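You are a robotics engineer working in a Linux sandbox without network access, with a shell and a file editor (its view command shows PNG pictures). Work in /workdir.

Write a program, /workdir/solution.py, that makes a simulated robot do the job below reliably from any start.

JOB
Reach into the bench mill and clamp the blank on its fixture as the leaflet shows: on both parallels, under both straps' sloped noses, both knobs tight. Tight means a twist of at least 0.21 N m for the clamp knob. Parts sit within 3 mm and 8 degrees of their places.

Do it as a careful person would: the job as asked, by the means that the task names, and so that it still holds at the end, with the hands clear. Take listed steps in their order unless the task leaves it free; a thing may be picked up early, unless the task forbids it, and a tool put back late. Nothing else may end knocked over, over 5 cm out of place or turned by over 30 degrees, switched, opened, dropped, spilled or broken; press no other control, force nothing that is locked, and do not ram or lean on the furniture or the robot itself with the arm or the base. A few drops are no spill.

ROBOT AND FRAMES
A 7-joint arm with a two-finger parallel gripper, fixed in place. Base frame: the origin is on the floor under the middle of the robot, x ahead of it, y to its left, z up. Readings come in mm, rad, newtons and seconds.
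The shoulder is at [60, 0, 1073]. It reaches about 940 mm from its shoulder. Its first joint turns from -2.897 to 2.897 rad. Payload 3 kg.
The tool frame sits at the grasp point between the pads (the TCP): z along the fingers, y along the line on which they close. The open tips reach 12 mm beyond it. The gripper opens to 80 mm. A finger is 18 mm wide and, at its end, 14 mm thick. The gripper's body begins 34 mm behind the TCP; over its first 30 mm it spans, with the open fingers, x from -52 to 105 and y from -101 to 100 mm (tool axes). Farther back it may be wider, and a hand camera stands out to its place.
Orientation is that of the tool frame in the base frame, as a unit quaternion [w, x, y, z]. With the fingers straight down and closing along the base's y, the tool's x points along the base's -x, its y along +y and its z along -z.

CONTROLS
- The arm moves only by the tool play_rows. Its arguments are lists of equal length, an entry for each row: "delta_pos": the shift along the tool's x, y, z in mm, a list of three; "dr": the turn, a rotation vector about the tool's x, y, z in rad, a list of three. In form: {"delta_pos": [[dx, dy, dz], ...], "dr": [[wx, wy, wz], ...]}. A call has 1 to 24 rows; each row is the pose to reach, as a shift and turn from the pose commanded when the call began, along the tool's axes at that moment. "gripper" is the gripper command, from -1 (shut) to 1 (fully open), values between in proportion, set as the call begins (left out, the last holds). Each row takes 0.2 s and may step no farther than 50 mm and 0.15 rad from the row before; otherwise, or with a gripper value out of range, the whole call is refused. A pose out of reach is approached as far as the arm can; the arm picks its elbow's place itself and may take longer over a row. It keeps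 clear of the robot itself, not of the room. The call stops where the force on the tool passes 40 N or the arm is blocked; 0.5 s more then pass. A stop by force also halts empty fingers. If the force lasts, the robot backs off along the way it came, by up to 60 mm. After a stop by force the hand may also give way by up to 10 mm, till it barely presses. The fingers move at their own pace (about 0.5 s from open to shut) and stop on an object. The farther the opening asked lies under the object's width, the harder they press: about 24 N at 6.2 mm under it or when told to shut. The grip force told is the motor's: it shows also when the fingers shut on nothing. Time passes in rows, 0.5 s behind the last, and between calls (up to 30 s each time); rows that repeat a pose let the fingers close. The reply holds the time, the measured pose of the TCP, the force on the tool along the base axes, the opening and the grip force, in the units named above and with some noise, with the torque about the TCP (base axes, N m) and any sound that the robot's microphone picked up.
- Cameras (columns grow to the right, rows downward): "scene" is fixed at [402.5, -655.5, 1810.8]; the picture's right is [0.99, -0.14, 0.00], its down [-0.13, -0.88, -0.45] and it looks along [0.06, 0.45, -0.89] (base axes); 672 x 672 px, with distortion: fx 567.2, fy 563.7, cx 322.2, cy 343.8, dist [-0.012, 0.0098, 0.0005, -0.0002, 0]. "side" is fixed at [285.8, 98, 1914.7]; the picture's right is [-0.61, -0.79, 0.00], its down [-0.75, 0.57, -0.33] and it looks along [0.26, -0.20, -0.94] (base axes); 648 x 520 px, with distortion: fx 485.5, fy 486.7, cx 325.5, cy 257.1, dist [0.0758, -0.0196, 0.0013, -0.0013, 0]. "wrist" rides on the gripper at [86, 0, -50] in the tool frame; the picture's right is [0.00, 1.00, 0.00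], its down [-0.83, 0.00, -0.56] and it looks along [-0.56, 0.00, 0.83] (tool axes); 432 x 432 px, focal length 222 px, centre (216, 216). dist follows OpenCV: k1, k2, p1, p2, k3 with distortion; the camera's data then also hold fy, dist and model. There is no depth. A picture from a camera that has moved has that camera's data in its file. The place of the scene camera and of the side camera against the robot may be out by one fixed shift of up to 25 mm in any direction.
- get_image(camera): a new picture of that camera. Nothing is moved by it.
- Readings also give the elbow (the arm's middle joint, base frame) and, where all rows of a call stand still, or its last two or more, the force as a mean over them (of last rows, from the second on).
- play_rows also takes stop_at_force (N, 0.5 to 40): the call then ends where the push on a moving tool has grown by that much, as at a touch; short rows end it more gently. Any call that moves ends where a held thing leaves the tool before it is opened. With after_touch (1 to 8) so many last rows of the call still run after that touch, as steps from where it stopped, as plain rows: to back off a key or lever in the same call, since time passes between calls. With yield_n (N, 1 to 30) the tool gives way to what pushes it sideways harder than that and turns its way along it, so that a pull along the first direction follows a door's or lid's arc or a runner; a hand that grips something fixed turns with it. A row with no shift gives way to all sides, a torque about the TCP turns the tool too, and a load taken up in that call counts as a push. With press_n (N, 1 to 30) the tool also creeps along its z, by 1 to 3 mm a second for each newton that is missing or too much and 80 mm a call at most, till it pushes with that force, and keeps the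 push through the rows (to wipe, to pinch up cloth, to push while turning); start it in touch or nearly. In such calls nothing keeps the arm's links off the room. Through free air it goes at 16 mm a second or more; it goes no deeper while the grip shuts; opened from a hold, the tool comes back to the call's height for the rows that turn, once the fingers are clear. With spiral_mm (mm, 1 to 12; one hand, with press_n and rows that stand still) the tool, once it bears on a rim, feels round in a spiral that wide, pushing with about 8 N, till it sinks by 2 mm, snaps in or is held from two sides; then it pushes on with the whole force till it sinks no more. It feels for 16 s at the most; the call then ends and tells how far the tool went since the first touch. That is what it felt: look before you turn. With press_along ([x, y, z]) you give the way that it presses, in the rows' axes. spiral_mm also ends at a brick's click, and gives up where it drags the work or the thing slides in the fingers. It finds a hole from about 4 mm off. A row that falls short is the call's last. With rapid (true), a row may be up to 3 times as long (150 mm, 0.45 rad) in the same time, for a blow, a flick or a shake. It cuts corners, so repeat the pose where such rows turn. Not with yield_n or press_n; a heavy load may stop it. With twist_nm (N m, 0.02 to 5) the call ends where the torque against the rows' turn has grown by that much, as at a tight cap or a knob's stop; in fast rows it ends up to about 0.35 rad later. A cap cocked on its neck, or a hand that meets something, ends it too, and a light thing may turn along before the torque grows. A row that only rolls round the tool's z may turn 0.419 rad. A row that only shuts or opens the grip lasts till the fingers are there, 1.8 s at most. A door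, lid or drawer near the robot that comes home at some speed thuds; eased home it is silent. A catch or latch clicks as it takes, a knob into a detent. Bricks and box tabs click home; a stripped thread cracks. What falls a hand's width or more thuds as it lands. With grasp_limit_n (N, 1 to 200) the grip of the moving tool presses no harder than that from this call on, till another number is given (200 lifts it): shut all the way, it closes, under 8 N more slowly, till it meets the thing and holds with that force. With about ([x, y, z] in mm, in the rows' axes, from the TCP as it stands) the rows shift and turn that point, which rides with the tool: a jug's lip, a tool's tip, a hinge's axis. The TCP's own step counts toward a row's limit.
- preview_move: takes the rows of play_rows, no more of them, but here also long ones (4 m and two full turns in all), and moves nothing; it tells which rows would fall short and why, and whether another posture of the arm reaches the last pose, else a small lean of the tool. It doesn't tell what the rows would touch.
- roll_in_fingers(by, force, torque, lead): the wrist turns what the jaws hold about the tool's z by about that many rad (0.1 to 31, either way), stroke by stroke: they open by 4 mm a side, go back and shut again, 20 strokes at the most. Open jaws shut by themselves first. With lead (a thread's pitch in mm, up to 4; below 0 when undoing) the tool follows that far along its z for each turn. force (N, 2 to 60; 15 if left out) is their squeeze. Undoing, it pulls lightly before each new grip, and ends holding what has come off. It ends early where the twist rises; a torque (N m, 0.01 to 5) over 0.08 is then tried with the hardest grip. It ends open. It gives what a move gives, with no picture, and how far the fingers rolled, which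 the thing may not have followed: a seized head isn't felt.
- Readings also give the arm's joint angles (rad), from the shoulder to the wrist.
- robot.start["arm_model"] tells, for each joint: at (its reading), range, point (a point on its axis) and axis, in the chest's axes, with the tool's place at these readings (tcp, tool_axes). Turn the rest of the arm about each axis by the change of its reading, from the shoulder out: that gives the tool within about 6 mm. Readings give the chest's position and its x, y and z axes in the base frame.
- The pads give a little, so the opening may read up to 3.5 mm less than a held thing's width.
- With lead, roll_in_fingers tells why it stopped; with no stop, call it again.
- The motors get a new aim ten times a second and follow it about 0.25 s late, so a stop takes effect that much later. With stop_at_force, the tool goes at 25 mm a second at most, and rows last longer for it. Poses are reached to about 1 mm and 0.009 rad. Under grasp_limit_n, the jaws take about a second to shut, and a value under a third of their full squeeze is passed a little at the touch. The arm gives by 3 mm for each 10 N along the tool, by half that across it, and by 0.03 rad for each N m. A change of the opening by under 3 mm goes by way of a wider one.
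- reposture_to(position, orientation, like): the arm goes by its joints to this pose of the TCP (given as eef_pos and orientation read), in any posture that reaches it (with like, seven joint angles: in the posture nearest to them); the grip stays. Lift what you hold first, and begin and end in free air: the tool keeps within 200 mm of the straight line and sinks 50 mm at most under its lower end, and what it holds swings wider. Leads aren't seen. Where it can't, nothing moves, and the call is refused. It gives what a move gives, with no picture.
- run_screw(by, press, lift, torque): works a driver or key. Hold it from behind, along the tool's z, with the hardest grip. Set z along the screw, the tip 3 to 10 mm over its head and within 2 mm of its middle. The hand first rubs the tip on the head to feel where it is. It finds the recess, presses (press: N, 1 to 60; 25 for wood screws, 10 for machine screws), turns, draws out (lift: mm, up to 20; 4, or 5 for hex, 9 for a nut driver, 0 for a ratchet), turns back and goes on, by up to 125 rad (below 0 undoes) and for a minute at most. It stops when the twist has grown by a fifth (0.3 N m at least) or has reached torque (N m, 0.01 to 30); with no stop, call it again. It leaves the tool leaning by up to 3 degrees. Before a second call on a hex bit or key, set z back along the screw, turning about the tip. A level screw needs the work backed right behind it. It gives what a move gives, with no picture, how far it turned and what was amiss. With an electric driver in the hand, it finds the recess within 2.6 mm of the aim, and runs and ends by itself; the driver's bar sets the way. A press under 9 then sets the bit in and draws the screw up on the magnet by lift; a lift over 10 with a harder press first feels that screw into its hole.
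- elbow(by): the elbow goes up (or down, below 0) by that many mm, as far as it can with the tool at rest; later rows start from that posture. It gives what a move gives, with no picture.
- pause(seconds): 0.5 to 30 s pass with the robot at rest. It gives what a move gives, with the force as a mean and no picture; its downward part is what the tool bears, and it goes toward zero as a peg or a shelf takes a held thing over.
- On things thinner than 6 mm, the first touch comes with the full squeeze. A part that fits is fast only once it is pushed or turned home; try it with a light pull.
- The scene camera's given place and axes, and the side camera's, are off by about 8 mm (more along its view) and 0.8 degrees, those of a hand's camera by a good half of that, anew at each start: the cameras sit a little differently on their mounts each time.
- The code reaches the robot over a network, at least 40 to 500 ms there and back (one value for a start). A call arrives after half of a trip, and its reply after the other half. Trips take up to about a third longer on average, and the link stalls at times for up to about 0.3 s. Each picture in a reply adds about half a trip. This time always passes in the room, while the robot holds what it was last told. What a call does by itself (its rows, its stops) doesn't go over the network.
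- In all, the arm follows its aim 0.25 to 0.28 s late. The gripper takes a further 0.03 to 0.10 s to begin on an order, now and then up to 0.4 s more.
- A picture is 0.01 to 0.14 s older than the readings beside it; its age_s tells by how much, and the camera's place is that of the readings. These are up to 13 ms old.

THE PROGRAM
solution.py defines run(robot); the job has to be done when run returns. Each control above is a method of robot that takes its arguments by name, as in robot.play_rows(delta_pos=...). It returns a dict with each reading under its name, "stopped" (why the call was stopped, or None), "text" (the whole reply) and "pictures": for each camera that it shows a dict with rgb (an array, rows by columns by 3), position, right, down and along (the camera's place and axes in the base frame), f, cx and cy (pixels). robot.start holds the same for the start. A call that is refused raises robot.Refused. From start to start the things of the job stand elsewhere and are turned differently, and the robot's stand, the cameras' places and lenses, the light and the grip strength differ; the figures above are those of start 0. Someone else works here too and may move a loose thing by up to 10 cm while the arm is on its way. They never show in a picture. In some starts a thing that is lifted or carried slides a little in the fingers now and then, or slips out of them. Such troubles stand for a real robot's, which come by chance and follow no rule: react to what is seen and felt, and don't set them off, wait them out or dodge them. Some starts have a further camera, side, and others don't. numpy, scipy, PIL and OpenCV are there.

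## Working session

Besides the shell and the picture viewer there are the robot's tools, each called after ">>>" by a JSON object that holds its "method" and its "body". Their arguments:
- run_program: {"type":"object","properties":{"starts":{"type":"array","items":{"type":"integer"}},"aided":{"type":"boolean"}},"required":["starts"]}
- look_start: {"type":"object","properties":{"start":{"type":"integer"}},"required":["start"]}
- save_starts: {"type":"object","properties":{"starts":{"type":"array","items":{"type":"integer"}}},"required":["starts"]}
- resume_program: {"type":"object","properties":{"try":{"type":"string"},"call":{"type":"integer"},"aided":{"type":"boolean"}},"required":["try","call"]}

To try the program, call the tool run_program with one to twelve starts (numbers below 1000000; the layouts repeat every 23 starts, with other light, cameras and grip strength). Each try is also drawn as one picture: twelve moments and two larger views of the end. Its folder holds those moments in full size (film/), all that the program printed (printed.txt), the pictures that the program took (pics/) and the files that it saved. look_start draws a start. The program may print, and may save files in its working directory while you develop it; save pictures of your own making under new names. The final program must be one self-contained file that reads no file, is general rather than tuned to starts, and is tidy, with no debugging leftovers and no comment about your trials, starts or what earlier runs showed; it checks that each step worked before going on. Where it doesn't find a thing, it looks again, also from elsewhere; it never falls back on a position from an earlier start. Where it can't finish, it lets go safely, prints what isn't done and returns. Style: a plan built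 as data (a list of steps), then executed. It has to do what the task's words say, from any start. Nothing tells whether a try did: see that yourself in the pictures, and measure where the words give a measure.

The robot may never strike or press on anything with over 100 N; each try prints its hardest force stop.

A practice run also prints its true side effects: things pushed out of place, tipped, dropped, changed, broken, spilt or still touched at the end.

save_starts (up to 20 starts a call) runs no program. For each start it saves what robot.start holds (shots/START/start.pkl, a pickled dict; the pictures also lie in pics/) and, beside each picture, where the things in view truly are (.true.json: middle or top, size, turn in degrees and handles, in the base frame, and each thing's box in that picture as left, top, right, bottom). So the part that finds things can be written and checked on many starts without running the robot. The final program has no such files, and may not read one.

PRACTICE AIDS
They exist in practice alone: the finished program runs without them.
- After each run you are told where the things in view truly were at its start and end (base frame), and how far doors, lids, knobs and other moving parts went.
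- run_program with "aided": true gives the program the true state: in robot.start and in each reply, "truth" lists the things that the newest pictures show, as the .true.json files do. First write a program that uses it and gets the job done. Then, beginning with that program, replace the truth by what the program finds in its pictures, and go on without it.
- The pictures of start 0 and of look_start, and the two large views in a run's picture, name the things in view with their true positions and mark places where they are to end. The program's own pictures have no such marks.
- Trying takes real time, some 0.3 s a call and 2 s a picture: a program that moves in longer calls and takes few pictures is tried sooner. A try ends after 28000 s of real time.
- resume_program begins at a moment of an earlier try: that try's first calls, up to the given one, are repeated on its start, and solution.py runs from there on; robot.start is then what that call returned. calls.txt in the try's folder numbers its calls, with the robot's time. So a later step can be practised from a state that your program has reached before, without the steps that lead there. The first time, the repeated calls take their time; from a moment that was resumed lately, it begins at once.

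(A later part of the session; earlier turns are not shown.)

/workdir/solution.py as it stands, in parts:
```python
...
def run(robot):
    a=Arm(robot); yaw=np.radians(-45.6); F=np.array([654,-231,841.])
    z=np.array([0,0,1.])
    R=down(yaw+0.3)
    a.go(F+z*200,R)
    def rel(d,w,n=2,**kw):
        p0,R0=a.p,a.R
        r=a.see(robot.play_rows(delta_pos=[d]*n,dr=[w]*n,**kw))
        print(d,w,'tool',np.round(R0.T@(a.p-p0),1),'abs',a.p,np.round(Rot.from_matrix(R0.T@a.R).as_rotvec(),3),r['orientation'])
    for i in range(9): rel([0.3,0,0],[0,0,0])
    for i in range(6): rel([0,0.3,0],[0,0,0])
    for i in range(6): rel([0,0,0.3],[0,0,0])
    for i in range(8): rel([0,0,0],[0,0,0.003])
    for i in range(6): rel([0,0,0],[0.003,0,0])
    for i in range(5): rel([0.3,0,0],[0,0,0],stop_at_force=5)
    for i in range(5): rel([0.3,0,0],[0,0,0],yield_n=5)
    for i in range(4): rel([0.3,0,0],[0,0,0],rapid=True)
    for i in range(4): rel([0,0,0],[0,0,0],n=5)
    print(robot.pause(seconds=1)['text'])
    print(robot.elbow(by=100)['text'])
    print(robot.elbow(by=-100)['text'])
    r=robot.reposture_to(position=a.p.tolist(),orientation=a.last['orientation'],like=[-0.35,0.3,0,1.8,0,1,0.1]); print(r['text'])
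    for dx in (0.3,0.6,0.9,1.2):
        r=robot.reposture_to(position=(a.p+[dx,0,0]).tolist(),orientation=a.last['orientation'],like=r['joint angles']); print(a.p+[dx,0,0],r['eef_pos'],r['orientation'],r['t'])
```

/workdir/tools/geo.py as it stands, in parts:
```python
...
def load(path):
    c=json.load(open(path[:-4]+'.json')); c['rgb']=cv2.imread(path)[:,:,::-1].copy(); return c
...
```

```bash
cd /workdir; mkdir -p src; cat > src/a_head.py <<'E'
"""Clamp a blank on the fixture of a bench mill: two parallels, the blank, two straps, two knobs.

Lengths are in mm, angles in rad, poses are 4 x 4 matrices. The mill's frame has its origin in the
middle of the fixture plate's top, x into the mill, y to the left and z up.
"""
import itertools
from dataclasses import dataclass, field

import cv2
import numpy as np
from scipy.ndimage import map_coordinates
from scipy.spatial import ConvexHull
from scipy.spatial.transform import Rotation

X, Y, Z = np.eye(3)
QUARTER = np.pi / 2

BENCH_HEIGHT = 740.0
BENCH = -100.0
STUD_Y, STUD_TOP = 62.0, 60.0
POCKET_X = 17.0


class Trouble(Exception):
    """A step did not work out."""


# ---------------------------------------------------------------------------------------------- poses

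def pose(position=(0, 0, 0), turn=(0, 0, 0)):
    """The pose at a position, turned by a rotation vector."""
    result = np.eye(4)
    result[:3, :3] = Rotation.from_rotvec(turn).as_matrix()
    result[:3, 3] = position
    return result


def inverse(frame):
    return np.linalg.inv(frame)


def apply(frame, points):
    return np.asarray(points) @ frame[:3, :3].T + frame[:3, 3]


def turn_of(frame):
    return Rotation.from_matrix(frame[:3, :3]).as_rotvec()


def shifted(frame, shift):
    return pose(shift) @ frame


def apart(first, second):
    """The distance and the angle between two poses."""
    step = inverse(first) @ second
    return np.linalg.norm(step[:3, 3]), np.linalg.norm(turn_of(step))


def hand_pose(position, heading, pitch=0.0, roll=0.0):
    """Fingers down with the camera facing along heading; a pitch above 0 swings the tips that way."""
    return pose(position, heading * Z) @ pose(turn=(np.pi - pitch) * Y) @ pose(turn=roll * X)


def lattice(*axes):
    return np.stack(np.meshgrid(*axes, indexing="ij"), -1).reshape(-1, len(axes)).astype(float)


def unit(vectors):
    return vectors / np.maximum(np.linalg.norm(vectors, axis=-1, keepdims=True), 1e-9)


E
cat > src/b_camera.py <<'E'
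# ------------------------------------------------------------------------------------------- pictures

CAMERA_IN_TOOL = pose((86.2, 0, -50.2), -0.5974 * Y) @ pose(turn=QUARTER * Z)
MOUNT_SPREAD = np.array([5, 5, 5, 0.01, 0.01, 0.01])
FINGER_ROW = 275


class Picture:
    """A picture with its camera. The hand camera's pose is the tool's, corrected by `mount`."""

    def __init__(self, data, tool_position=None, mount=None, opening=0.0):
        self.rgb = np.asarray(data["rgb"], np.float32)[..., :3]
        self.grey = cv2.GaussianBlur(self.rgb.mean(2), (0, 0), 0.6)
        self.focal = np.array([data["f"], data.get("fy", data["f"])], float)
        self.centre = np.array([data["cx"], data["cy"]], float)
        self.size = np.array(self.grey.shape[::-1])
        self.mount, self.opening = mount, opening
        axes = Rotation.from_matrix(np.array([data["right"], data["down"], data["along"]], float).T)
        self.given = pose(data["position"], axes.as_rotvec())
        if mount is not None:
            self.tool = self.given @ inverse(CAMERA_IN_TOOL)
            self.tool[:3, 3] = tool_position
            self.given = self.tool @ CAMERA_IN_TOOL

    def camera(self, mount=None):
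        mount = self.mount if mount is None else mount
        return self.given if mount is None else self.given @ pose(mount[:3], mount[3:])

    def eye(self):
        return self.camera()[:3, 3]

    def project(self, points, mount=None):
        camera = self.camera(mount)
        seen = (points - camera[:3, 3]) @ camera[:3, :3]
        return self.focal * seen[..., :2] / np.maximum(seen[..., 2:], 1.0) + self.centre

    def on_level(self, pixels, height):
        """Where the rays through these pixels meet a level plane."""
        camera = self.camera()
        flat = (np.asarray(pixels, float) - self.centre) / self.focal
        rays = np.concatenate([flat, np.ones_like(flat[..., :1])], -1) @ camera[:3, :3].T
        return camera[:3, 3] + rays * (height - camera[2, 3]) / np.minimum(rays[..., 2:], -1e-3)

    def holds(self, pixels, border=3):
        return ((pixels > border) & (pixels < self.size - 1 - border)).all(-1)

    def greenness(self):
        colour = cv2.GaussianBlur(self.rgb, (0, 0), 0.8) + 4
        return (colour[..., 1] - (colour[..., 0] + colour[..., 2]) / 2) / colour.mean(2)


def sample(image, pixels):
    return map_coordinates(image, [pixels[..., 1], pixels[..., 0]], order=1, mode="nearest")


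def line_edge(start, end, bright, count):
    """Edge samples, one row each: the point, the edge's direction and the way to its brighter side."""
    start, end = np.asarray(start, float), np.asarray(end, float)
    share = (np.arange(count)[:, None] + 1) / (count + 1)
    return np.hstack([start + share * (end - start), np.tile([*unit(end - start), *bright], (count, 1))])


def circle_edge(centre, radius, bright_outside, count):
    angle = np.arange(count) * 2 * np.pi / count
    out = np.c_[np.cos(angle), np.sin(angle), 0 * angle]
    return np.hstack([centre + radius * out, np.cross(Z, out), out if bright_outside else -out])


def edge_pixels(picture, frame, edges):
    """The samples in the picture: their pixels, and the directions across and along them."""
    at, ahead, aside = (picture.project(apply(frame, edges[:, :3] + 0.1 * step))
                        for step in (0, edges[:, 3:6], edges[:, 6:9]))
    along = unit(ahead - at)
    across = np.c_[-along[:, 1], along[:, 0]]
    return at, across * np.where(((aside - at) * across).sum(1, keepdims=True) < 0, -1, 1), along


def profiles(image, at, across, along, reach):
    """The image's slope across each sample, in half pixels from -reach to reach."""
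    offsets = np.arange(-reach - 0.5, reach + 0.6, 0.5)
    line = at[:, None] + offsets[:, None] * across[:, None]
    value = np.mean([sample(image, line + side * along[:, None]) for side in (-0.7, 0, 0.7)], 0)
    return value[:, 2:] - value[:, :-2]


def steepest(slopes, floor):
    """The offset of each profile's peak in pixels, and whether it is a clear one."""
    rows, middle = np.arange(len(slopes)), slopes.shape[1] // 2
    peak = np.clip(slopes.argmax(1), 1, slopes.shape[1] - 2)
    before, top, after = (slopes[rows, peak + step] for step in (-1, 0, 1))
    fine = np.clip((before - after) / (2 * np.minimum(before - 2 * top + after, -1e-6)), -1, 1)
    return (peak - middle + fine) / 2, (top >= before) & (top >= after) & (top > floor)


def robust_fit(misses, guess, prior, spread, scale, rounds=4):
    """Gauss-Newton with Cauchy weights. `misses` gives pixel errors; `spread` weighs the prior."""
    values = np.array(guess, float)
    for _ in range(rounds):
        miss = misses(values)
        slope = np.array([misses(values + step) - miss for step in np.diag(spread) * 1e-3]).T * 1e3
        weight = 1 / (1 + (miss / scale) ** 2)
        normal = slope.T @ (slope * weight[:, None]) + np.eye(len(values))
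        values -= spread * np.linalg.solve(normal, slope.T @ (weight * miss) + (values - prior) / spread)
    return values


E
cat > src/c_mill.py <<'E'
# --------------------------------------------------------------------------------- finding the fixture

HOUSING = np.array([[-1, 0, 0, 146], [1, 0, 0, 400], [0, 1, 0, 215], [0, -1, 0, 215], [0, 0, 1, 372],
                    [-0.773, 0, 0.635, 89]])
AROUND_MILL = np.vstack([lattice(range(-190, 200, 55), [-330, -245, 245, 330], [BENCH]),
                         lattice([-195, -165], range(-200, 201, 50), [BENCH])])
NOT_BENCH = np.vstack([lattice(range(-130, 390, 100), [-200, 200], [-90]),
                       lattice([-135], range(-200, 201, 50), [-90, -45]),
                       lattice([-250], range(-400, 401, 100), [BENCH]),
                       [[x, y, 1.2 * x + 128] for x in (-80, 0, 80, 160) for y in (-200, 200)]])
DARK_IN_MILL = np.vstack([lattice([-140], range(-200, 201, 50), [-40]),
                          lattice([-110, 110, 170], [-160, -45, 45, 160], [-55])])


def behind_housing(eyes, points):
    """For each eye and point (mill's frame), whether the housing is in the way."""
    near = HOUSING[:, :3] @ points.T - HOUSING[:, 3:]
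    far = (eyes @ HOUSING[:, :3].T - HOUSING[:, 3])[:, :, None]
    crossing = near / (near - far + 1e-9)
    enters = np.where(near > 0, np.where(far > 0, 2, crossing), 0).max(1)
    return enters < np.where((near <= 0) & (far > 0), crossing, 1).min(1)


def spread_out(places, points):
    """The points of the mill's frame in the base frame, for each place (x, y, z, yaw) of the mill."""
    cos, sin = np.cos(places[:, 3:]), np.sin(places[:, 3:])
    x, y, z = points.T
    return np.stack([cos * x - sin * y, sin * x + cos * y, z + 0 * cos], -1) + places[:, None, :3]


def mill_scorer(picture):
    """A function that rates places of the mill: green bench around it, none on it, and dark within."""
    green, bright = picture.greenness() > 0.11, picture.grey
    level = np.median(bright[green]) if green.any() else 120
    green &= bright > 0.35 * level
    green, dark = (cv2.GaussianBlur(mask.astype(np.float32), (0, 0), 4)
                   for mask in (green, (bright < 0.72 * level) & ~green))

    def look(places, points, image):
        pixels = picture.project(spread_out(places, points))
        inside = picture.holds(pixels, 0)
        pixels = np.where(inside[..., None], pixels + 0.5, 0).astype(int)
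        return image[pixels[..., 1], pixels[..., 0]], inside

    def score(places):
        offset = picture.eye() - places[:, :3]
        cos, sin = np.cos(places[:, 3]), np.sin(places[:, 3])
        eyes = np.c_[cos * offset[:, 0] + sin * offset[:, 1], cos * offset[:, 1] - sin * offset[:, 0], offset[:, 2]]
        value, inside = look(places, AROUND_MILL, green)
        total = ((1.3 * value - 0.3) * (inside & ~behind_housing(eyes, AROUND_MILL))).sum(1)
        value, inside = look(places, NOT_BENCH, green)
        total -= 2 * (value * inside).sum(1)
        value, inside = look(places, DARK_IN_MILL, dark)
        return total + ((1.3 * value - 0.3) * inside).sum(1)

    return score


def rough_mill_place(pictures):
    """The mill's place (x, y, z, yaw) to a few cm, or None where no place stands out."""
    scorers = [mill_scorer(picture) for picture in pictures]

    def score(places):
        return np.concatenate([sum(scorer(some) for scorer in scorers)
                               for some in np.array_split(places, len(places) // 2000 + 1)])

    places = lattice(range(-600, 1000, 30), range(-990, 1000, 30), [BENCH_HEIGHT - BENCH],
                     np.radians(range(-70, 71, 5)))
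    places = places[abs(np.hypot(places[:, 0], places[:, 1]) - 690) < 310]
    places[:, 3] += np.arctan2(places[:, 1], places[:, 0])
    scores = score(places)
    best = places[scores.argmax()]
    rival = scores[np.hypot(*(places - best)[:, :2].T) > 120].max()
    near = best + lattice(range(-40, 41, 5), range(-40, 41, 5), [0], np.radians(range(-6, 7)))
    scores = score(near)
    if scores.max() < max(20, 1.25 * rival):
        return None
    return np.average(near, axis=0, weights=np.exp(scores - scores.max()))


def fixture_edges(eye, fine):
    """The edges of the table and plate, and if `fine` of the pockets, pins and studs, seen from eye."""
    edges = []
    for out, side in ((X, Y), (-X, Y), (Y, X), (-Y, X)):
        count = 40 if side is Y else 20
        middle, half = out * (80, 150, 0) - 16 * Z, side * (80, 150, 0)
        edges.append(line_edge(middle - half, middle + half, -out, count))
        middle, half = out * (55, 115, 0), side * (55, 115, 0)
        beyond = (eye - middle) @ out
        if not 0 < beyond < 0.2 * eye[2]:
            edges.append(line_edge(middle - half, middle + half, -out if beyond > 0 else out, count))
        for pocket in (POCKET_X * X, -POCKET_X * X) if fine else ():
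            middle, half = pocket + out * (6.7, 38.8, 0), side * (6.7, 38.8, 0)
            if (middle - eye) @ out > 0.15 * eye[2]:
                edges.append(line_edge(middle - half, middle + half, out, 20 if side is Y else 5))
    if fine:
        pins = np.vstack([lattice([-28.7, 28.7], [-28, 28], [28]), lattice([0], [-44.7, 44.7], [28])])
        edges += [circle_edge(pin, 2.0, False, 10) for pin in pins]
        edges += [circle_edge(np.array([0, y, STUD_TOP]), 3.0, False, 16) for y in (-STUD_Y, STUD_Y)]
    return np.vstack(edges)


def mill_pose(place):
    return pose(place[:3], place[3] * Z)


def search_fixture(picture, place, span, yaw_span):
    """The place near a given one at which the outlines of the table and plate meet the most contrast."""
    edges = fixture_edges(apply(inverse(mill_pose(place)), picture.eye()), False)[::2]
    across = edge_pixels(picture, mill_pose(place), edges)[1]
    grain = np.linalg.norm(picture.eye() - place[:3]) / picture.focal[0]
    soft = cv2.GaussianBlur(np.log(picture.grey + 20), (0, 0), 1.3)
    slope_y, slope_x = np.gradient(soft)
    steps = np.arange(-span, span + 1, 2 * grain)
    turns = np.arange(-yaw_span, yaw_span + 0.001, 0.015)
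    best = []
    for rise, turn in itertools.product((-8, -4, 0, 4, 8), turns):
        places = place + lattice(steps, steps, [rise], [turn])
        pixels = picture.project(spread_out(places, edges[:, :3]))
        usable = picture.holds(pixels) & (pixels[..., 1] < FINGER_ROW)
        column, row = np.moveaxis(np.where(usable[..., None], pixels + 0.5, 0).astype(int), -1, 0)
        slope = slope_x[row, column] * across[:, 0] + slope_y[row, column] * across[:, 1]
        scores = (np.clip(slope, -0.02, 0.08) * usable).sum(1)
        best.append((scores.max(), places[scores.argmax()]))
    return max(best, key=lambda entry: entry[0])[1]


def match_fixture(picture, place, reach, fine):
    """Model points, the pixels where the picture shows them, their normals, and the share found."""
    frame = mill_pose(place)
    edges = fixture_edges(apply(inverse(frame), picture.eye()), fine)
    at, across, along = edge_pixels(picture, frame, edges)
    offset, clear = steepest(profiles(picture.grey, at, across, along, reach), 2.0)
    usable = picture.holds(at) & (at[:, 1] < FINGER_ROW)
    keep = clear & usable
    share = (keep & (abs(offset) < 0.8)).sum() / max(usable.sum(), 60)
    return edges[keep, :3], (at + offset[:, None] * across)[keep], across[keep], share


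def fit_fixture(pictures, places, mount):
    """Fit the mill's place and the hand camera's mount (changed in place) to all pictures at once.

    `places` are first guesses, one for each picture. Gives the place and each picture's share of
    edges that lie where the fit puts them.
    """
    place = places[-1]
    for stage, (reach, fine) in enumerate(((4, False), (3, False), (2, True), (1.5, True))):
        found = [match_fixture(picture, guess if stage == 0 else place, reach, fine)
                 for picture, guess in zip(pictures, places)]

        def misses(values):
            frame = mill_pose(values[6:])
            return np.concatenate([((picture.project(apply(frame, points), values[:6]) - pixels) * across).sum(1)
                                   for picture, (points, pixels, across, _) in zip(pictures, found)])

        values = np.r_[mount, place]
        for scale in (6, 1.5) if stage == 0 else (0.4,):
            values = robust_fit(misses, values, np.r_[np.zeros(6), place], np.r_[MOUNT_SPREAD / 3, 20, 20, 20, 0.1], scale)
        mount[:], place = values[:6], values[6:]
    return place, [match_fixture(picture, place, 2, True)[3] for picture in pictures]


E
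cat > tools/build.py <<'E'
import glob,sys
def clean(): return ''.join(open(f).read() for f in sorted(glob.glob('/workdir/src/[a-z]_*.py'))).rstrip()+'\n'
if __name__=='__main__':
    s=clean(); open('/workdir/tools/sol.py','w').write(s)
    for extra in sys.argv[1:]: s+='\n\n'+open(extra).read()
    open('/workdir/solution.py','w').write(s)
E
python3 tools/build.py; cd tools; cat > t_cal.py <<'E'
import sol,pickle,numpy as np,time
from sol import *
import ef
print(np.round(CAMERA_IN_TOOL[:3,:3].T-ef.M,4))
L=pickle.load(open('../runs/004_start0/log.pkl','rb'))
for ids in [(1,2,3,4,5,6,7,8,11,12,13,14,15,18,19),(1,2,4,11,8,13),(1,2,4,11,8),(1,4,11,12,13),(1,2,4,11,18)]:
    mount=np.zeros(6); place=np.array([620,-200,840,np.radians(-42)]); pics=[];places=[]; t=time.time()
    for k,i in enumerate(ids):
        p=Picture(L[i],L[i]['p'],mount); pics.append(p)
        g=search_fixture(p,place,*( (60,.09) if k==0 else (14,0.015)))
        place,sh=fit_fixture(pics,[place]*k+[g],mount)
        if len(ids)==6: print('  ',np.round(g,2),np.round(place,2),np.round(mount,3),np.round(sh,2))
    print(ids,np.round(place[:3],2),np.degrees(place[3]).round(2),np.round(mount[:3],2),np.round(mount[3:],4),np.round(sh,2),round(time.time()-t,1))
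E
python3 t_cal.py
```

```text
[[ 0. -0.  0.]
 [-0.  0.  0.]
 [ 0.  0.  0.]]
(1, 2, 3, 4, 5, 6, 7, 8, 11, 12, 13, 14, 15, 18, 19) [ 650.55 -226.27  840.47] -45.02 [ 0.61 -5.81 -4.16] [ 0.0065  0.001  -0.0125] [0.94 0.94 0.82 0.9  0.72 0.87 0.9  0.96 0.94 0.94 0.87 0.97 0.97 0.94
 0.96] 13.3
   [ 6.5695e+02 -2.3415e+02  8.4000e+02 -8.1000e-01] [ 6.5503e+02 -2.3383e+02  8.4138e+02 -8.0000e-01] [ 0.001  0.     0.     0.001 -0.003 -0.002] [0.94]
   [ 6.5532e+02 -2.3354e+02  8.4138e+02 -8.0000e-01] [ 6.5533e+02 -2.3212e+02  8.4029e+02 -7.9000e-01] [ 0.01   0.024 -0.029  0.005  0.    -0.008] [0.94 0.94]
   [ 6.5518e+02 -2.3227e+02  8.3629e+02 -7.9000e-01] [ 6.5162e+02 -2.2849e+02  8.4064e+02 -7.9000e-01] [-1.300e-02 -3.665e+00 -3.481e+00  6.000e-03 -1.000e-03 -6.000e-03] [0.93 0.93 0.91]
   [ 6.5222e+02 -2.2498e+02  8.4064e+02 -7.9000e-01] [ 6.5055e+02 -2.2637e+02  8.4006e+02 -7.9000e-01] [ 7.010e-01 -6.018e+00 -3.750e+00  6.000e-03 -0.000e+00 -7.000e-03] [0.93 0.93 0.91 0.95]
   [ 6.6086e+02 -2.1606e+02  8.4006e+02 -7.9000e-01] [ 6.5046e+02 -2.2637e+02  8.4026e+02 -7.9000e-01] [ 5.510e-01 -6.075e+00 -4.004e+00  6.000e-03  0.000e+00 -1.000e-02] [0.94 0.93 0.91 0.94 0.97]
   [ 6.5135e+02 -2.2713e+02  8.4026e+02 -7.9000e-01] [ 6.5048e+02 -2.2643e+02  8.4042e+02 -7.9000e-01] [ 4.900e-01 -6.043e+00 -4.117e+00  5.000e-03  0.000e+00 -1.000e-02] [0.94 0.94 0.91 0.95 0.96 0.9 ]
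(1, 2, 4, 11, 8, 13) [ 650.48 -226.43  840.42] -45.15 [ 0.49 -6.04 -4.12] [ 0.0054  0.0004 -0.0101] [0.94 0.94 0.91 0.95 0.96 0.9 ] 5.5
(1, 2, 4, 11, 8) [ 650.46 -226.37  840.26] -45.18 [ 0.55 -6.08 -4.  ] [ 0.0057  0.0003 -0.0096] [0.94 0.93 0.91 0.94 0.97] 4.5
(1, 4, 11, 12, 13) [ 650.61 -226.34  841.15] -45.32 [ 0.71 -5.83 -4.69] [ 0.0051 -0.0003 -0.0074] [0.93 0.89 0.94 0.97 0.89] 4.7
(1, 2, 4, 11, 18) [ 650.63 -226.23  839.93] -45.39 [ 0.85 -5.92 -3.5 ] [ 0.0067 -0.0006 -0.0065] [0.93 0.92 0.91 0.94 0.96] 4.3
```

```bash
cd /workdir; sed -i 's|np.r_\[MOUNT_SPREAD / 3, 20, 20, 20, 0.1\]|np.r_[MOUNT_SPREAD, 20, 20, 20, 0.1]|' src/c_mill.py
cat > src/e_arm.py <<'E'
# -------------------------------------------------------------------------------------------- the arm

class Chain:
    """The arm's kinematics, for many postures at once."""

    def __init__(self, start):
        model, chest = start["arm_model"], np.array(start["chest position"], float)
        self.at, self.limits = np.array(model["at"]), np.array(model["range"])
        self.points, self.axes = np.array(model["point"]) + chest, unit(np.array(model["axis"]))
        self.tool = pose(model["tcp"] + chest, Rotation.from_matrix(np.transpose(model["tool_axes"])).as_rotvec())

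    def forward(self, postures):
        """The tool's poses, and a point on and the direction of each joint's axis."""
        frame, points, axes = np.tile(np.eye(4), (len(postures), 1, 1)), [], []
        for point, axis, angle in zip(self.points, self.axes, (postures - self.at).T):
            points.append(frame[:, :3, :3] @ point + frame[:, :3, 3])
            axes.append(frame[:, :3, :3] @ axis)
            frame[:, :3, :3] = frame[:, :3, :3] @ Rotation.from_rotvec(angle[:, None] * axis).as_matrix()
            frame[:, :3, 3] = points[-1] - frame[:, :3, :3] @ point
        return frame @ self.tool, np.stack(points, 1), np.stack(axes, 1)

    def solve(self, goals):
        """Postures with the elbow up for these poses, and the room (rad) to the nearest joint limit."""
        goals = np.array(goals).reshape(-1, 4, 4)
        bearing = np.arctan2(*(goals[:, :2, 3] - self.points[0, :2]).T[::-1])
        heading = np.arctan2(-goals[:, 0, 1], goals[:, 1, 1])
        middle, free = self.limits[6].mean(), [0, 1, 3, 4, 5, 6]
        postures = np.tile([0, 0.4, 0, 1.7, 0, 1.0, 0], (len(goals), 1))
        postures[:, 0] = bearing
        postures[:, 6] = (bearing - heading - middle + np.pi) % (2 * np.pi) - np.pi + middle
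        for _ in range(25):
            tool, points, axes = self.forward(postures)
            turn = Rotation.from_matrix(goals[:, :3, :3] @ tool[:, :3, :3].transpose(0, 2, 1)).as_rotvec()
            error = np.hstack([(goals - tool)[:, :3, 3] / 300, turn])
            rates = np.concatenate([np.cross(axes, tool[:, None, :3, 3] - points) / 300, axes], 2)[:, free]
            step = np.linalg.solve(rates @ rates.transpose(0, 2, 1) + 1e-3 * np.eye(6), rates @ error[..., None])
            postures[:, free] += np.clip(step[..., 0], -0.3, 0.3)
            postures[:, 3] = np.maximum(postures[:, 3], STRETCHED_ELBOW)
        room = np.minimum(postures - self.limits[:, 0], self.limits[:, 1] - postures).min(1)
        return postures, np.where(abs(error).max(1) < 1e-3, room, -1.0)


STRETCHED_ELBOW = 0.6
JOINT_ROOM = 0.06


def box_points(xs, ys, zs, spacing):
    """Points on the surface of a box."""
    points = lattice(*(np.linspace(*span, int(np.ceil(abs(span[1] - span[0]) / spacing)) + 1) for span in (xs, ys, zs)))
    return points[((points == points.min(0)) | (points == points.max(0))).any(1)]


def corners(xs, ys, zs):
    return lattice(xs, ys, zs)


def solid(points):
    """A convex solid as its planes."""
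    return np.unique(ConvexHull(points).equations.round(6), axis=0)


def distance(points, solids):
    """A lower bound of each point's distance from the nearest solid; below 0 inside."""
    return np.min([(points @ planes[:, :3].T + planes[:, 3]).max(-1) for planes in solids], 0)


def both_sides(points):
    return [solid(np.multiply(points, (1, side, 1))) for side in (1, -1)]


def extruded(outline, ys):
    return [(x, y, z) for x, z in outline for y in ys]


HAND_BODY = np.vstack([box_points((-21, 21), (-101, 101), (-37, -60), 14),
                       box_points((-31, 31), (-103, 103), (-70, -105), 18),
                       box_points((-30, 30), (-100, 100), (-125, -165), 25),
                       box_points((-52, -32), (-26, 26), (-56, -104), 16),
                       apply(pose((87.5, 0, -52), -0.5974 * Y), box_points((-13, 13), (-14, 14), (-13, 13), 13)),
                       np.linspace((35, 0, -92), (75, 0, -62), 4)])
FURNITURE = [solid(corners((-146, 400), (-215, 215), (BENCH, -55))),
             solid(corners((-146, -128), (-215, 215), (BENCH, -35))),
             solid(corners((180, 400), (-200, 200), (-60, 372))),
             solid(extruded([(185, 372), (240, 810), (400, 810), (400, 372)], (-213, 213))),
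             solid(corners((-80, 80), (-150, 150), (-60, -16))),
             solid(corners((-55, 55), (-115, 115), (-20, 0))),
             *both_sides(extruded([(-135, -60), (-135, -23), (190, 372), (400, 372), (400, -60)], (198, 213))),
             *both_sides(extruded([(103, 240), (123, 240), (195, 565), (220, 565)], (175, 195))),
             *both_sides(corners((-4, 4), (STUD_Y - 4, STUD_Y + 4), (0, STUD_TOP))),
             *both_sides(corners((-17, 17), (78, 95), (0, 47)))]
LEAFLET = solid([(207, 305, BENCH), (-15, 690, BENCH), (325, 378, 170), (103, 763, 170),
                 (440, 445, BENCH), (220, 830, BENCH)])
OIL_CAN = solid(corners((320, 450), (-440, -260), (BENCH, 100)))
FURNITURE += [LEAFLET, OIL_CAN]


def finger_points(opening):
    """Points on both fingers at this opening."""
    finger = np.vstack([box_points((-9, 9), (0, 14), (-8, 12), 9), box_points((-10, 10), (8, 26), (-37, -22), 10)])
    finger[:, 1] += opening / 2
    return np.vstack([finger, finger * (1, -1, 1)])


def arm_clearance(chain, mill, postures, solids):
    """How far the wrist and forearm stay from the solids (mill's frame), for each posture."""
    tool, points, axes = chain.forward(postures)
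    elbow, wrist, side = points[:, 3], points[:, 5], axes[:, 5]
    balls = [(tool[:, :3, 3] - back * tool[:, :3, 2], 48) for back in (135, 170, 205, 245)]
    balls += [(wrist + share * (elbow - wrist), 58) for share in (0, 0.5, 0.7, 0.9)]
    balls += [(wrist + share * (elbow - wrist) + out * side, 50) for share, out in ((0, 80), (0.15, 75), (0.33, 55))]
    return np.min([distance(apply(inverse(mill), centre), solids) - radius for centre, radius in balls], 0)


def tool_clearance(mill, tools, points, solids):
    """How far points that ride with the tool stay from the solids, for each pose of the tool."""
    tools = inverse(mill) @ np.array(tools).reshape(-1, 4, 4)
    return np.array([distance(apply(tool, points), solids).min() for tool in tools])


class Arm:
    """Moves the robot to poses in the base frame and keeps its latest readings."""

    def __init__(self, robot):
        self.robot, self.chain = robot, Chain(robot.start)
        self.mount, self.aim = np.zeros(6), np.eye(4)
        self.note(robot.start)
        self.aim = self.tool

    def note(self, reply):
        w, *vector = reply["orientation"]
        self.tool = pose(reply["eef_pos"], Rotation.from_quat([*vector, w]).as_rotvec())
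        self.reply, self.opening, self.joints = reply, reply["width"], np.array(reply["joint angles"])
        gap, angle = apart(self.aim, self.tool)
        if reply["stopped"] or gap > 2.5 or angle > 0.02:
            self.aim = self.tool
        return reply

    def as_picture(self, camera, data):
        if camera != "wrist":
            return Picture(data)
        return Picture(data, self.tool[:3, 3], self.mount, self.opening)

    def look(self, camera="wrist"):
        return self.as_picture(camera, self.robot.get_image(camera=camera)["pictures"][camera])

    def rows(self, poses, **options):
        steps = [inverse(self.aim) @ goal for goal in poses]
        self.aim = poses[-1]
        return self.note(self.robot.play_rows(delta_pos=[step[:3, 3].tolist() for step in steps],
                                              dr=[turn_of(step).tolist() for step in steps], **options))

    def line(self, goal, pace=25.0, **options):
        """Move straight to goal by `pace` mm a row. Tells whether nothing stopped the move."""
        start, step = self.aim, inverse(self.aim) @ goal
        gap, angle = apart(start, goal)
        count = int(np.ceil(max(gap / pace, angle / 0.12, 1)))
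        path = [start @ pose(share * step[:3, 3], share * turn_of(step)) for share in np.arange(1, count + 1) / count]
        path += [goal]
        for rows in np.array_split(np.array(path), (len(path) + 23) // 24):
            if self.rows(list(rows), **options)["stopped"]:
                return False
        return True

    def swing(self, goal, posture):
        """Move by the joints to goal, in a posture like the given one."""
        *vector, w = Rotation.from_matrix(goal[:3, :3]).as_quat().tolist()
        try:
            reply = self.robot.reposture_to(position=goal[:3, 3].tolist(), orientation=[w, *vector], like=posture.tolist())
        except self.robot.Refused:
            for between in self.chain.forward(np.linspace(self.joints, posture, 5)[1:-1])[0]:
                if not self.line(between):
                    return False
            return self.line(goal)
        self.aim = goal
        return not self.note(reply)["stopped"]

    def grip(self, opening, **options):
        self.rows([self.aim] * 3, gripper=float(np.clip(opening / 40 - 1, -1, 1)), **options)


E
cat > src/f_cell.py <<'E'
# ------------------------------------------------------------------------------ getting about the mill

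TRAVEL_MARGIN = 25.0
LOOSE_PARTS = solid(corners((-260, 600), (-1000, 1000), (BENCH - 30, BENCH + 12)))
SURVEY_OF_FIXTURE = [((-110, 0, 270), 0, 0, 0), ((-10, 0, 150), 0, 0, 0), ((25, 0, 105), 0, -0.33, 0),
                     ((-20, -70, 135), 0.5, -0.15, 0), ((-20, 70, 135), -0.5, -0.15, 0),
                     ((-40, 50, 120), QUARTER, -0.1, 0), ((0, 10, 90), QUARTER, -0.2, 0)]


class Cell:
    """The arm at the mill: knows where the mill is and finds ways around it."""

    def __init__(self, robot):
        self.arm, self.mill = Arm(robot), None
        self.load = np.empty((0, 3))

    def hand_at(self, position, heading, pitch=0.0, roll=0.0):
        return self.mill @ hand_pose(position, heading, pitch, roll)

    def clearance(self, postures, solids):
        """The least gap between the solids and the arm with its load, for each posture."""
        chain = self.arm.chain
        points = np.vstack([HAND_BODY, finger_points(self.arm.opening), self.load])
        return np.minimum(arm_clearance(chain, self.mill, postures, solids),
                          tool_clearance(self.mill, chain.forward(postures)[0], points, solids))

    def waypoints(self, goal):
        """Poses above both ends of a trip, and in front of the mill beside and between them."""
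        ends = [inverse(self.mill) @ end for end in (self.arm.tool, goal)]
        found = []
        for end, height in itertools.product(ends, (70, 120, 200)):
            heading = np.arctan2(-end[0, 1], end[1, 1])
            x, y, z = end[:3, 3]
            found += [pose((0, 0, max(height - z, 0))) @ end, hand_pose((x, y, height), heading)]
            found += [hand_pose((-150, beside, height), heading) for beside in (y, np.clip(y, -215, 215))]
        return [self.mill @ one for one in found]

    def route(self, goal, margin):
        """The shortest chain of joint moves to goal that keeps the margin, as (pose, posture) pairs."""
        poses = [self.arm.tool, goal, *self.waypoints(goal)]
        postures, room = self.arm.chain.solve(poses)
        if room[1] < JOINT_ROOM:
            return None
        postures[0], room[0] = self.arm.joints, np.inf
        solids = FURNITURE + [LOOSE_PARTS]
        gaps = np.minimum(self.clearance(postures, solids), margin)
        usable = [index for index in range(len(poses)) if index < 2 or (room[index] > JOINT_ROOM and gaps[index] >= margin)]
        queue, done = [(0.0, [0])], set()
        while queue:
            queue.sort(reverse=True)
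            cost, path = queue.pop()
            if path[-1] in done:
                continue
            if len(path) > 1:
                first, second = path[-2:]
                count = int(abs(postures[first] - postures[second]).max() / 0.06) + 8
                needed = np.interp(np.linspace(0, 1, count), (0, 0.3, 0.7, 1), (gaps[first], margin, margin, gaps[second]))
                if (self.clearance(np.linspace(postures[first], postures[second], count), solids) < needed - 3).any():
                    continue
            if path[-1] == 1:
                return [(poses[index], postures[index]) for index in path[1:]]
            done.add(path[-1])
            queue += [(cost + 80 + apart(poses[path[-1]], poses[index])[0], path + [index])
                      for index in usable if index not in done]
        return None

    def travel(self, goal, margin=TRAVEL_MARGIN):
        legs = self.route(goal, margin) or self.route(goal, margin / 2)
        if legs is None:
            raise Trouble("no free way for the arm")
        for target, posture in legs:
            if not self.arm.swing(target, posture):
                raise Trouble(f"the arm was stopped on its way ({self.arm.reply['stopped']})")

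    def reachable(self, goals, margin=TRAVEL_MARGIN):
        """Those of the poses that the arm can take with the margin all round."""
        postures, room = self.arm.chain.solve(goals)
        fine = (room > JOINT_ROOM) & (self.clearance(postures, FURNITURE) >= margin)
        return [goal for goal, good in zip(goals, fine) if good]

    def spot_mill(self, pictures):
        """The mill's rough place from these pictures, else from new ones with the arm swung aside."""
        arm, first = self.arm, self.arm.joints
        for swing in (None, 0.6, -0.6, 0):
            if swing is not None:
                posture = np.array([first[0] + first[2] + swing, -0.6, 0, 2.3, 0, 1.4, 0])
                arm.swing(arm.chain.forward(posture[None])[0][0], posture)
                pictures = {camera: arm.look(camera) for camera in pictures}
            for some in (list(pictures.values()), *([one] for one in pictures.values())):
                place = rough_mill_place(some)
                if place is not None:
                    yield place

    def measure_fixture(self, place):
        """Look at the fixture from several sides; fit its place and the hand camera's mount to that."""
        self.mill, self.arm.mount[:] = mill_pose(place), 0
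        pictures, shares = [], []
        for view in SURVEY_OF_FIXTURE:
            for goal in self.reachable([self.hand_at(*view)], 15):
                self.travel(goal, TRAVEL_MARGIN if pictures else 60)
                picture = self.arm.look()
                guess = search_fixture(picture, place, *((14, 0.015) if pictures else (60, 0.09)))
                mount = self.arm.mount.copy()
                better, shares = fit_fixture(pictures + [picture], [place] * len(pictures) + [guess], self.arm.mount)
                if min(shares) > 0.55:
                    pictures, place, self.mill = pictures + [picture], better, mill_pose(better)
                else:
                    self.arm.mount[:] = mount
            if not pictures:
                return False
        self.first_view = pictures[0]
        print(f"fixture at {place[:3].round(1)}, turned {np.degrees(place[3]):.1f} degrees, from {len(pictures)} views")
        return len(pictures) >= 4

    def find_fixture(self):
        start = self.arm.robot.start["pictures"]
        pictures = {camera: self.arm.as_picture(camera, data) for camera, data in start.items()}
        if not any(self.measure_fixture(place) for place in self.spot_mill(pictures)):
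            raise Trouble("the fixture was not found")


E
cat > tools/logwrap.py <<'E'
import pickle as _pickle
class _Logged:
    def __init__(self, robot):
        self._r = robot; self.start = robot.start; self.Refused = robot.Refused; self.log = [('start', {}, robot.start)]
    def __getattr__(self, name):
        f = getattr(self._r, name)
        def call(**kw):
            try:
                r = f(**kw)
            except self.Refused as e:
                print('   REFUSED', name, e); self.log.append((name, kw, e.args)); raise
            self.log.append((name, kw, r))
            extra = [l for l in r['text'].split('\n') if l.split(':')[0] not in ('t','eef_pos','orientation','wrist_force','ft_torque','width','grasp_force','joint angles','elbow','chest position','chest axes','taken','mean force')]
            if extra or r['stopped']: print('   #%d' % (len(self.log) - 1), name, r['stopped'], extra)
            return r
        return call
_run = run
def run(robot):
    robot = _Logged(robot)
    try:
        _run(robot)
    finally:
        _pickle.dump(robot.log, open('log.pkl', 'wb'))
E
cat > tools/x_survey.py <<'E'
def run(robot):
    cell = Cell(robot); cell.find_fixture(); print('MILL', cell.mill[:3,3].round(2).tolist(), turn_of(cell.mill)[2].round(5), cell.arm.mount.round(4).tolist())
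    for side in (1, -1):
        for views in ([((-100, side * y, z), side*h, p) for y, z, h, p in ((370,170,0,0),(330,170,0.2,0),(300,150,0.4,0),(280,130,0.6,0.1),(260,120,0.8,0.2))],):
            goals = cell.reachable([cell.hand_at(*v) for v in views])
            print(side, len(goals))
            cell.travel(goals[0]); cell.arm.look()
E
python3 tools/build.py tools/x_survey.py tools/logwrap.py; python3 -c "import solution"
```

```text
(no output)
```

>>> {"method": "run_program", "body": {"starts": [0,1,6]}}

```text
start 0: the program ran to its end; ended at 47 s after 20 calls; force stops 0; side effects: none; picture: runs/006_start0/film.png
truly, at the start (base frame, mm): short blank middle [879.0, 141.0, 751.0], turned 82.0 degrees; short parallel middle [767.0, 29.0, 752.0], turned 105.0 degrees; clamp strap middle [473.0, -425.0, 747.0], turned -67.0 degrees; short parallel middle [852.0, -26.0, 752.0], turned -50.0 degrees; clamp strap middle [294.0, -351.0, 747.0], turned -55.0 degrees; clamp knob middle [533.0, -505.0, 752.0], turned -101.0 degrees; clamp knob middle [523.0, -603.0, 752.0], turned -39.0 degrees
truly, at the end (base frame, mm): short blank middle [879.0, 141.0, 751.0], turned 82.0 degrees; short parallel middle [767.0, 29.0, 752.0], turned 105.0 degrees; clamp strap middle [473.0, -425.0, 747.0], turned -67.0 degrees; short parallel middle [852.0, -26.0, 752.0], turned -50.0 degrees; clamp strap middle [294.0, -351.0, 747.0], turned -55.0 degrees; clamp knob middle [533.0, -505.0, 752.0], turned -101.0 degrees; clamp knob middle [523.0, -603.0, 752.0], turned -39.0 degrees
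fixture at [ 650.4 -225.8  840.8], turned -45.2 degrees, from 7 views
MILL [650.44, -225.77, 840.82] -0.78886 [1.2878, -6.3102, -4.5933, 0.0055, -0.0008, -0.01]
1 4
-1 4

start 1: the program ran to its end; ended at 42 s after 20 calls; force stops 0; side effects: none; picture: runs/006_start1/film.png
truly, at the start (base frame, mm): short blank middle [365.0, 699.0, 751.0], turned -86.0 degrees; short parallel middle [359.0, 518.0, 752.0], turned 93.0 degrees; clamp strap middle [473.0, 83.0, 747.0], turned -152.0 degrees; short parallel middle [485.0, 667.0, 752.0], turned 61.0 degrees; clamp strap middle [555.0, 147.0, 747.0], turned -149.0 degrees; clamp knob middle [631.0, -20.0, 752.0], turned -152.0 degrees; clamp knob middle [640.0, 91.0, 752.0], turned 105.0 degrees
truly, at the end (base frame, mm): short blank middle [365.0, 699.0, 751.0], turned -86.0 degrees; short parallel middle [359.0, 518.0, 752.0], turned 93.0 degrees; clamp strap middle [473.0, 83.0, 747.0], turned -152.0 degrees; short parallel middle [485.0, 667.0, 752.0], turned 61.0 degrees; clamp strap middle [555.0, 147.0, 747.0], turned -149.0 degrees; clamp knob middle [631.0, -20.0, 752.0], turned -152.0 degrees; clamp knob middle [640.0, 91.0, 752.0], turned 105.0 degrees
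fixture at [519.9 400.1 841.9], turned 0.1 degrees, from 7 views
MILL [519.94, 400.08, 841.91] 0.00218 [0.995, 0.6537, -2.5573, 0.0071, 0.0003, -0.0018]
1 2
-1 4

start 6: the program ran to its end; ended at 52 s after 20 calls; force stops 0; side effects: none; picture: runs/006_start6/film.png
truly, at the start (base frame, mm): short blank middle [835.0, -420.0, 751.0], turned 110.0 degrees; short parallel middle [714.0, -521.0, 752.0], turned 81.0 degrees; clamp strap middle [71.0, -385.0, 747.0], turned 168.0 degrees; short parallel middle [684.0, -344.0, 752.0], turned -171.0 degrees; clamp strap middle [162.0, -649.0, 747.0], turned 145.0 degrees; clamp knob middle [-22.0, -663.0, 752.0], turned 22.0 degrees; clamp knob middle [128.0, -523.0, 752.0], turned -28.0 degrees
truly, at the end (base frame, mm): short blank middle [835.0, -420.0, 751.0], turned 110.0 degrees; short parallel middle [714.0, -521.0, 752.0], turned 81.0 degrees; clamp strap middle [71.0, -385.0, 747.0], turned 168.0 degrees; short parallel middle [684.0, -344.0, 752.0], turned -171.0 degrees; clamp strap middle [162.0, -649.0, 747.0], turned 145.0 degrees; clamp knob middle [-22.0, -663.0, 752.0], turned 22.0 degrees; clamp knob middle [128.0, -523.0, 752.0], turned -28.0 degrees
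fixture at [ 400.1 -520.4  839.9], turned -89.7 degrees, from 7 views
MILL [400.07, -520.4, 839.91] -1.56548 [-1.5275, -2.8433, 5.7577, -0.0006, -0.0018, -0.0055]
1 3
-1 4
```

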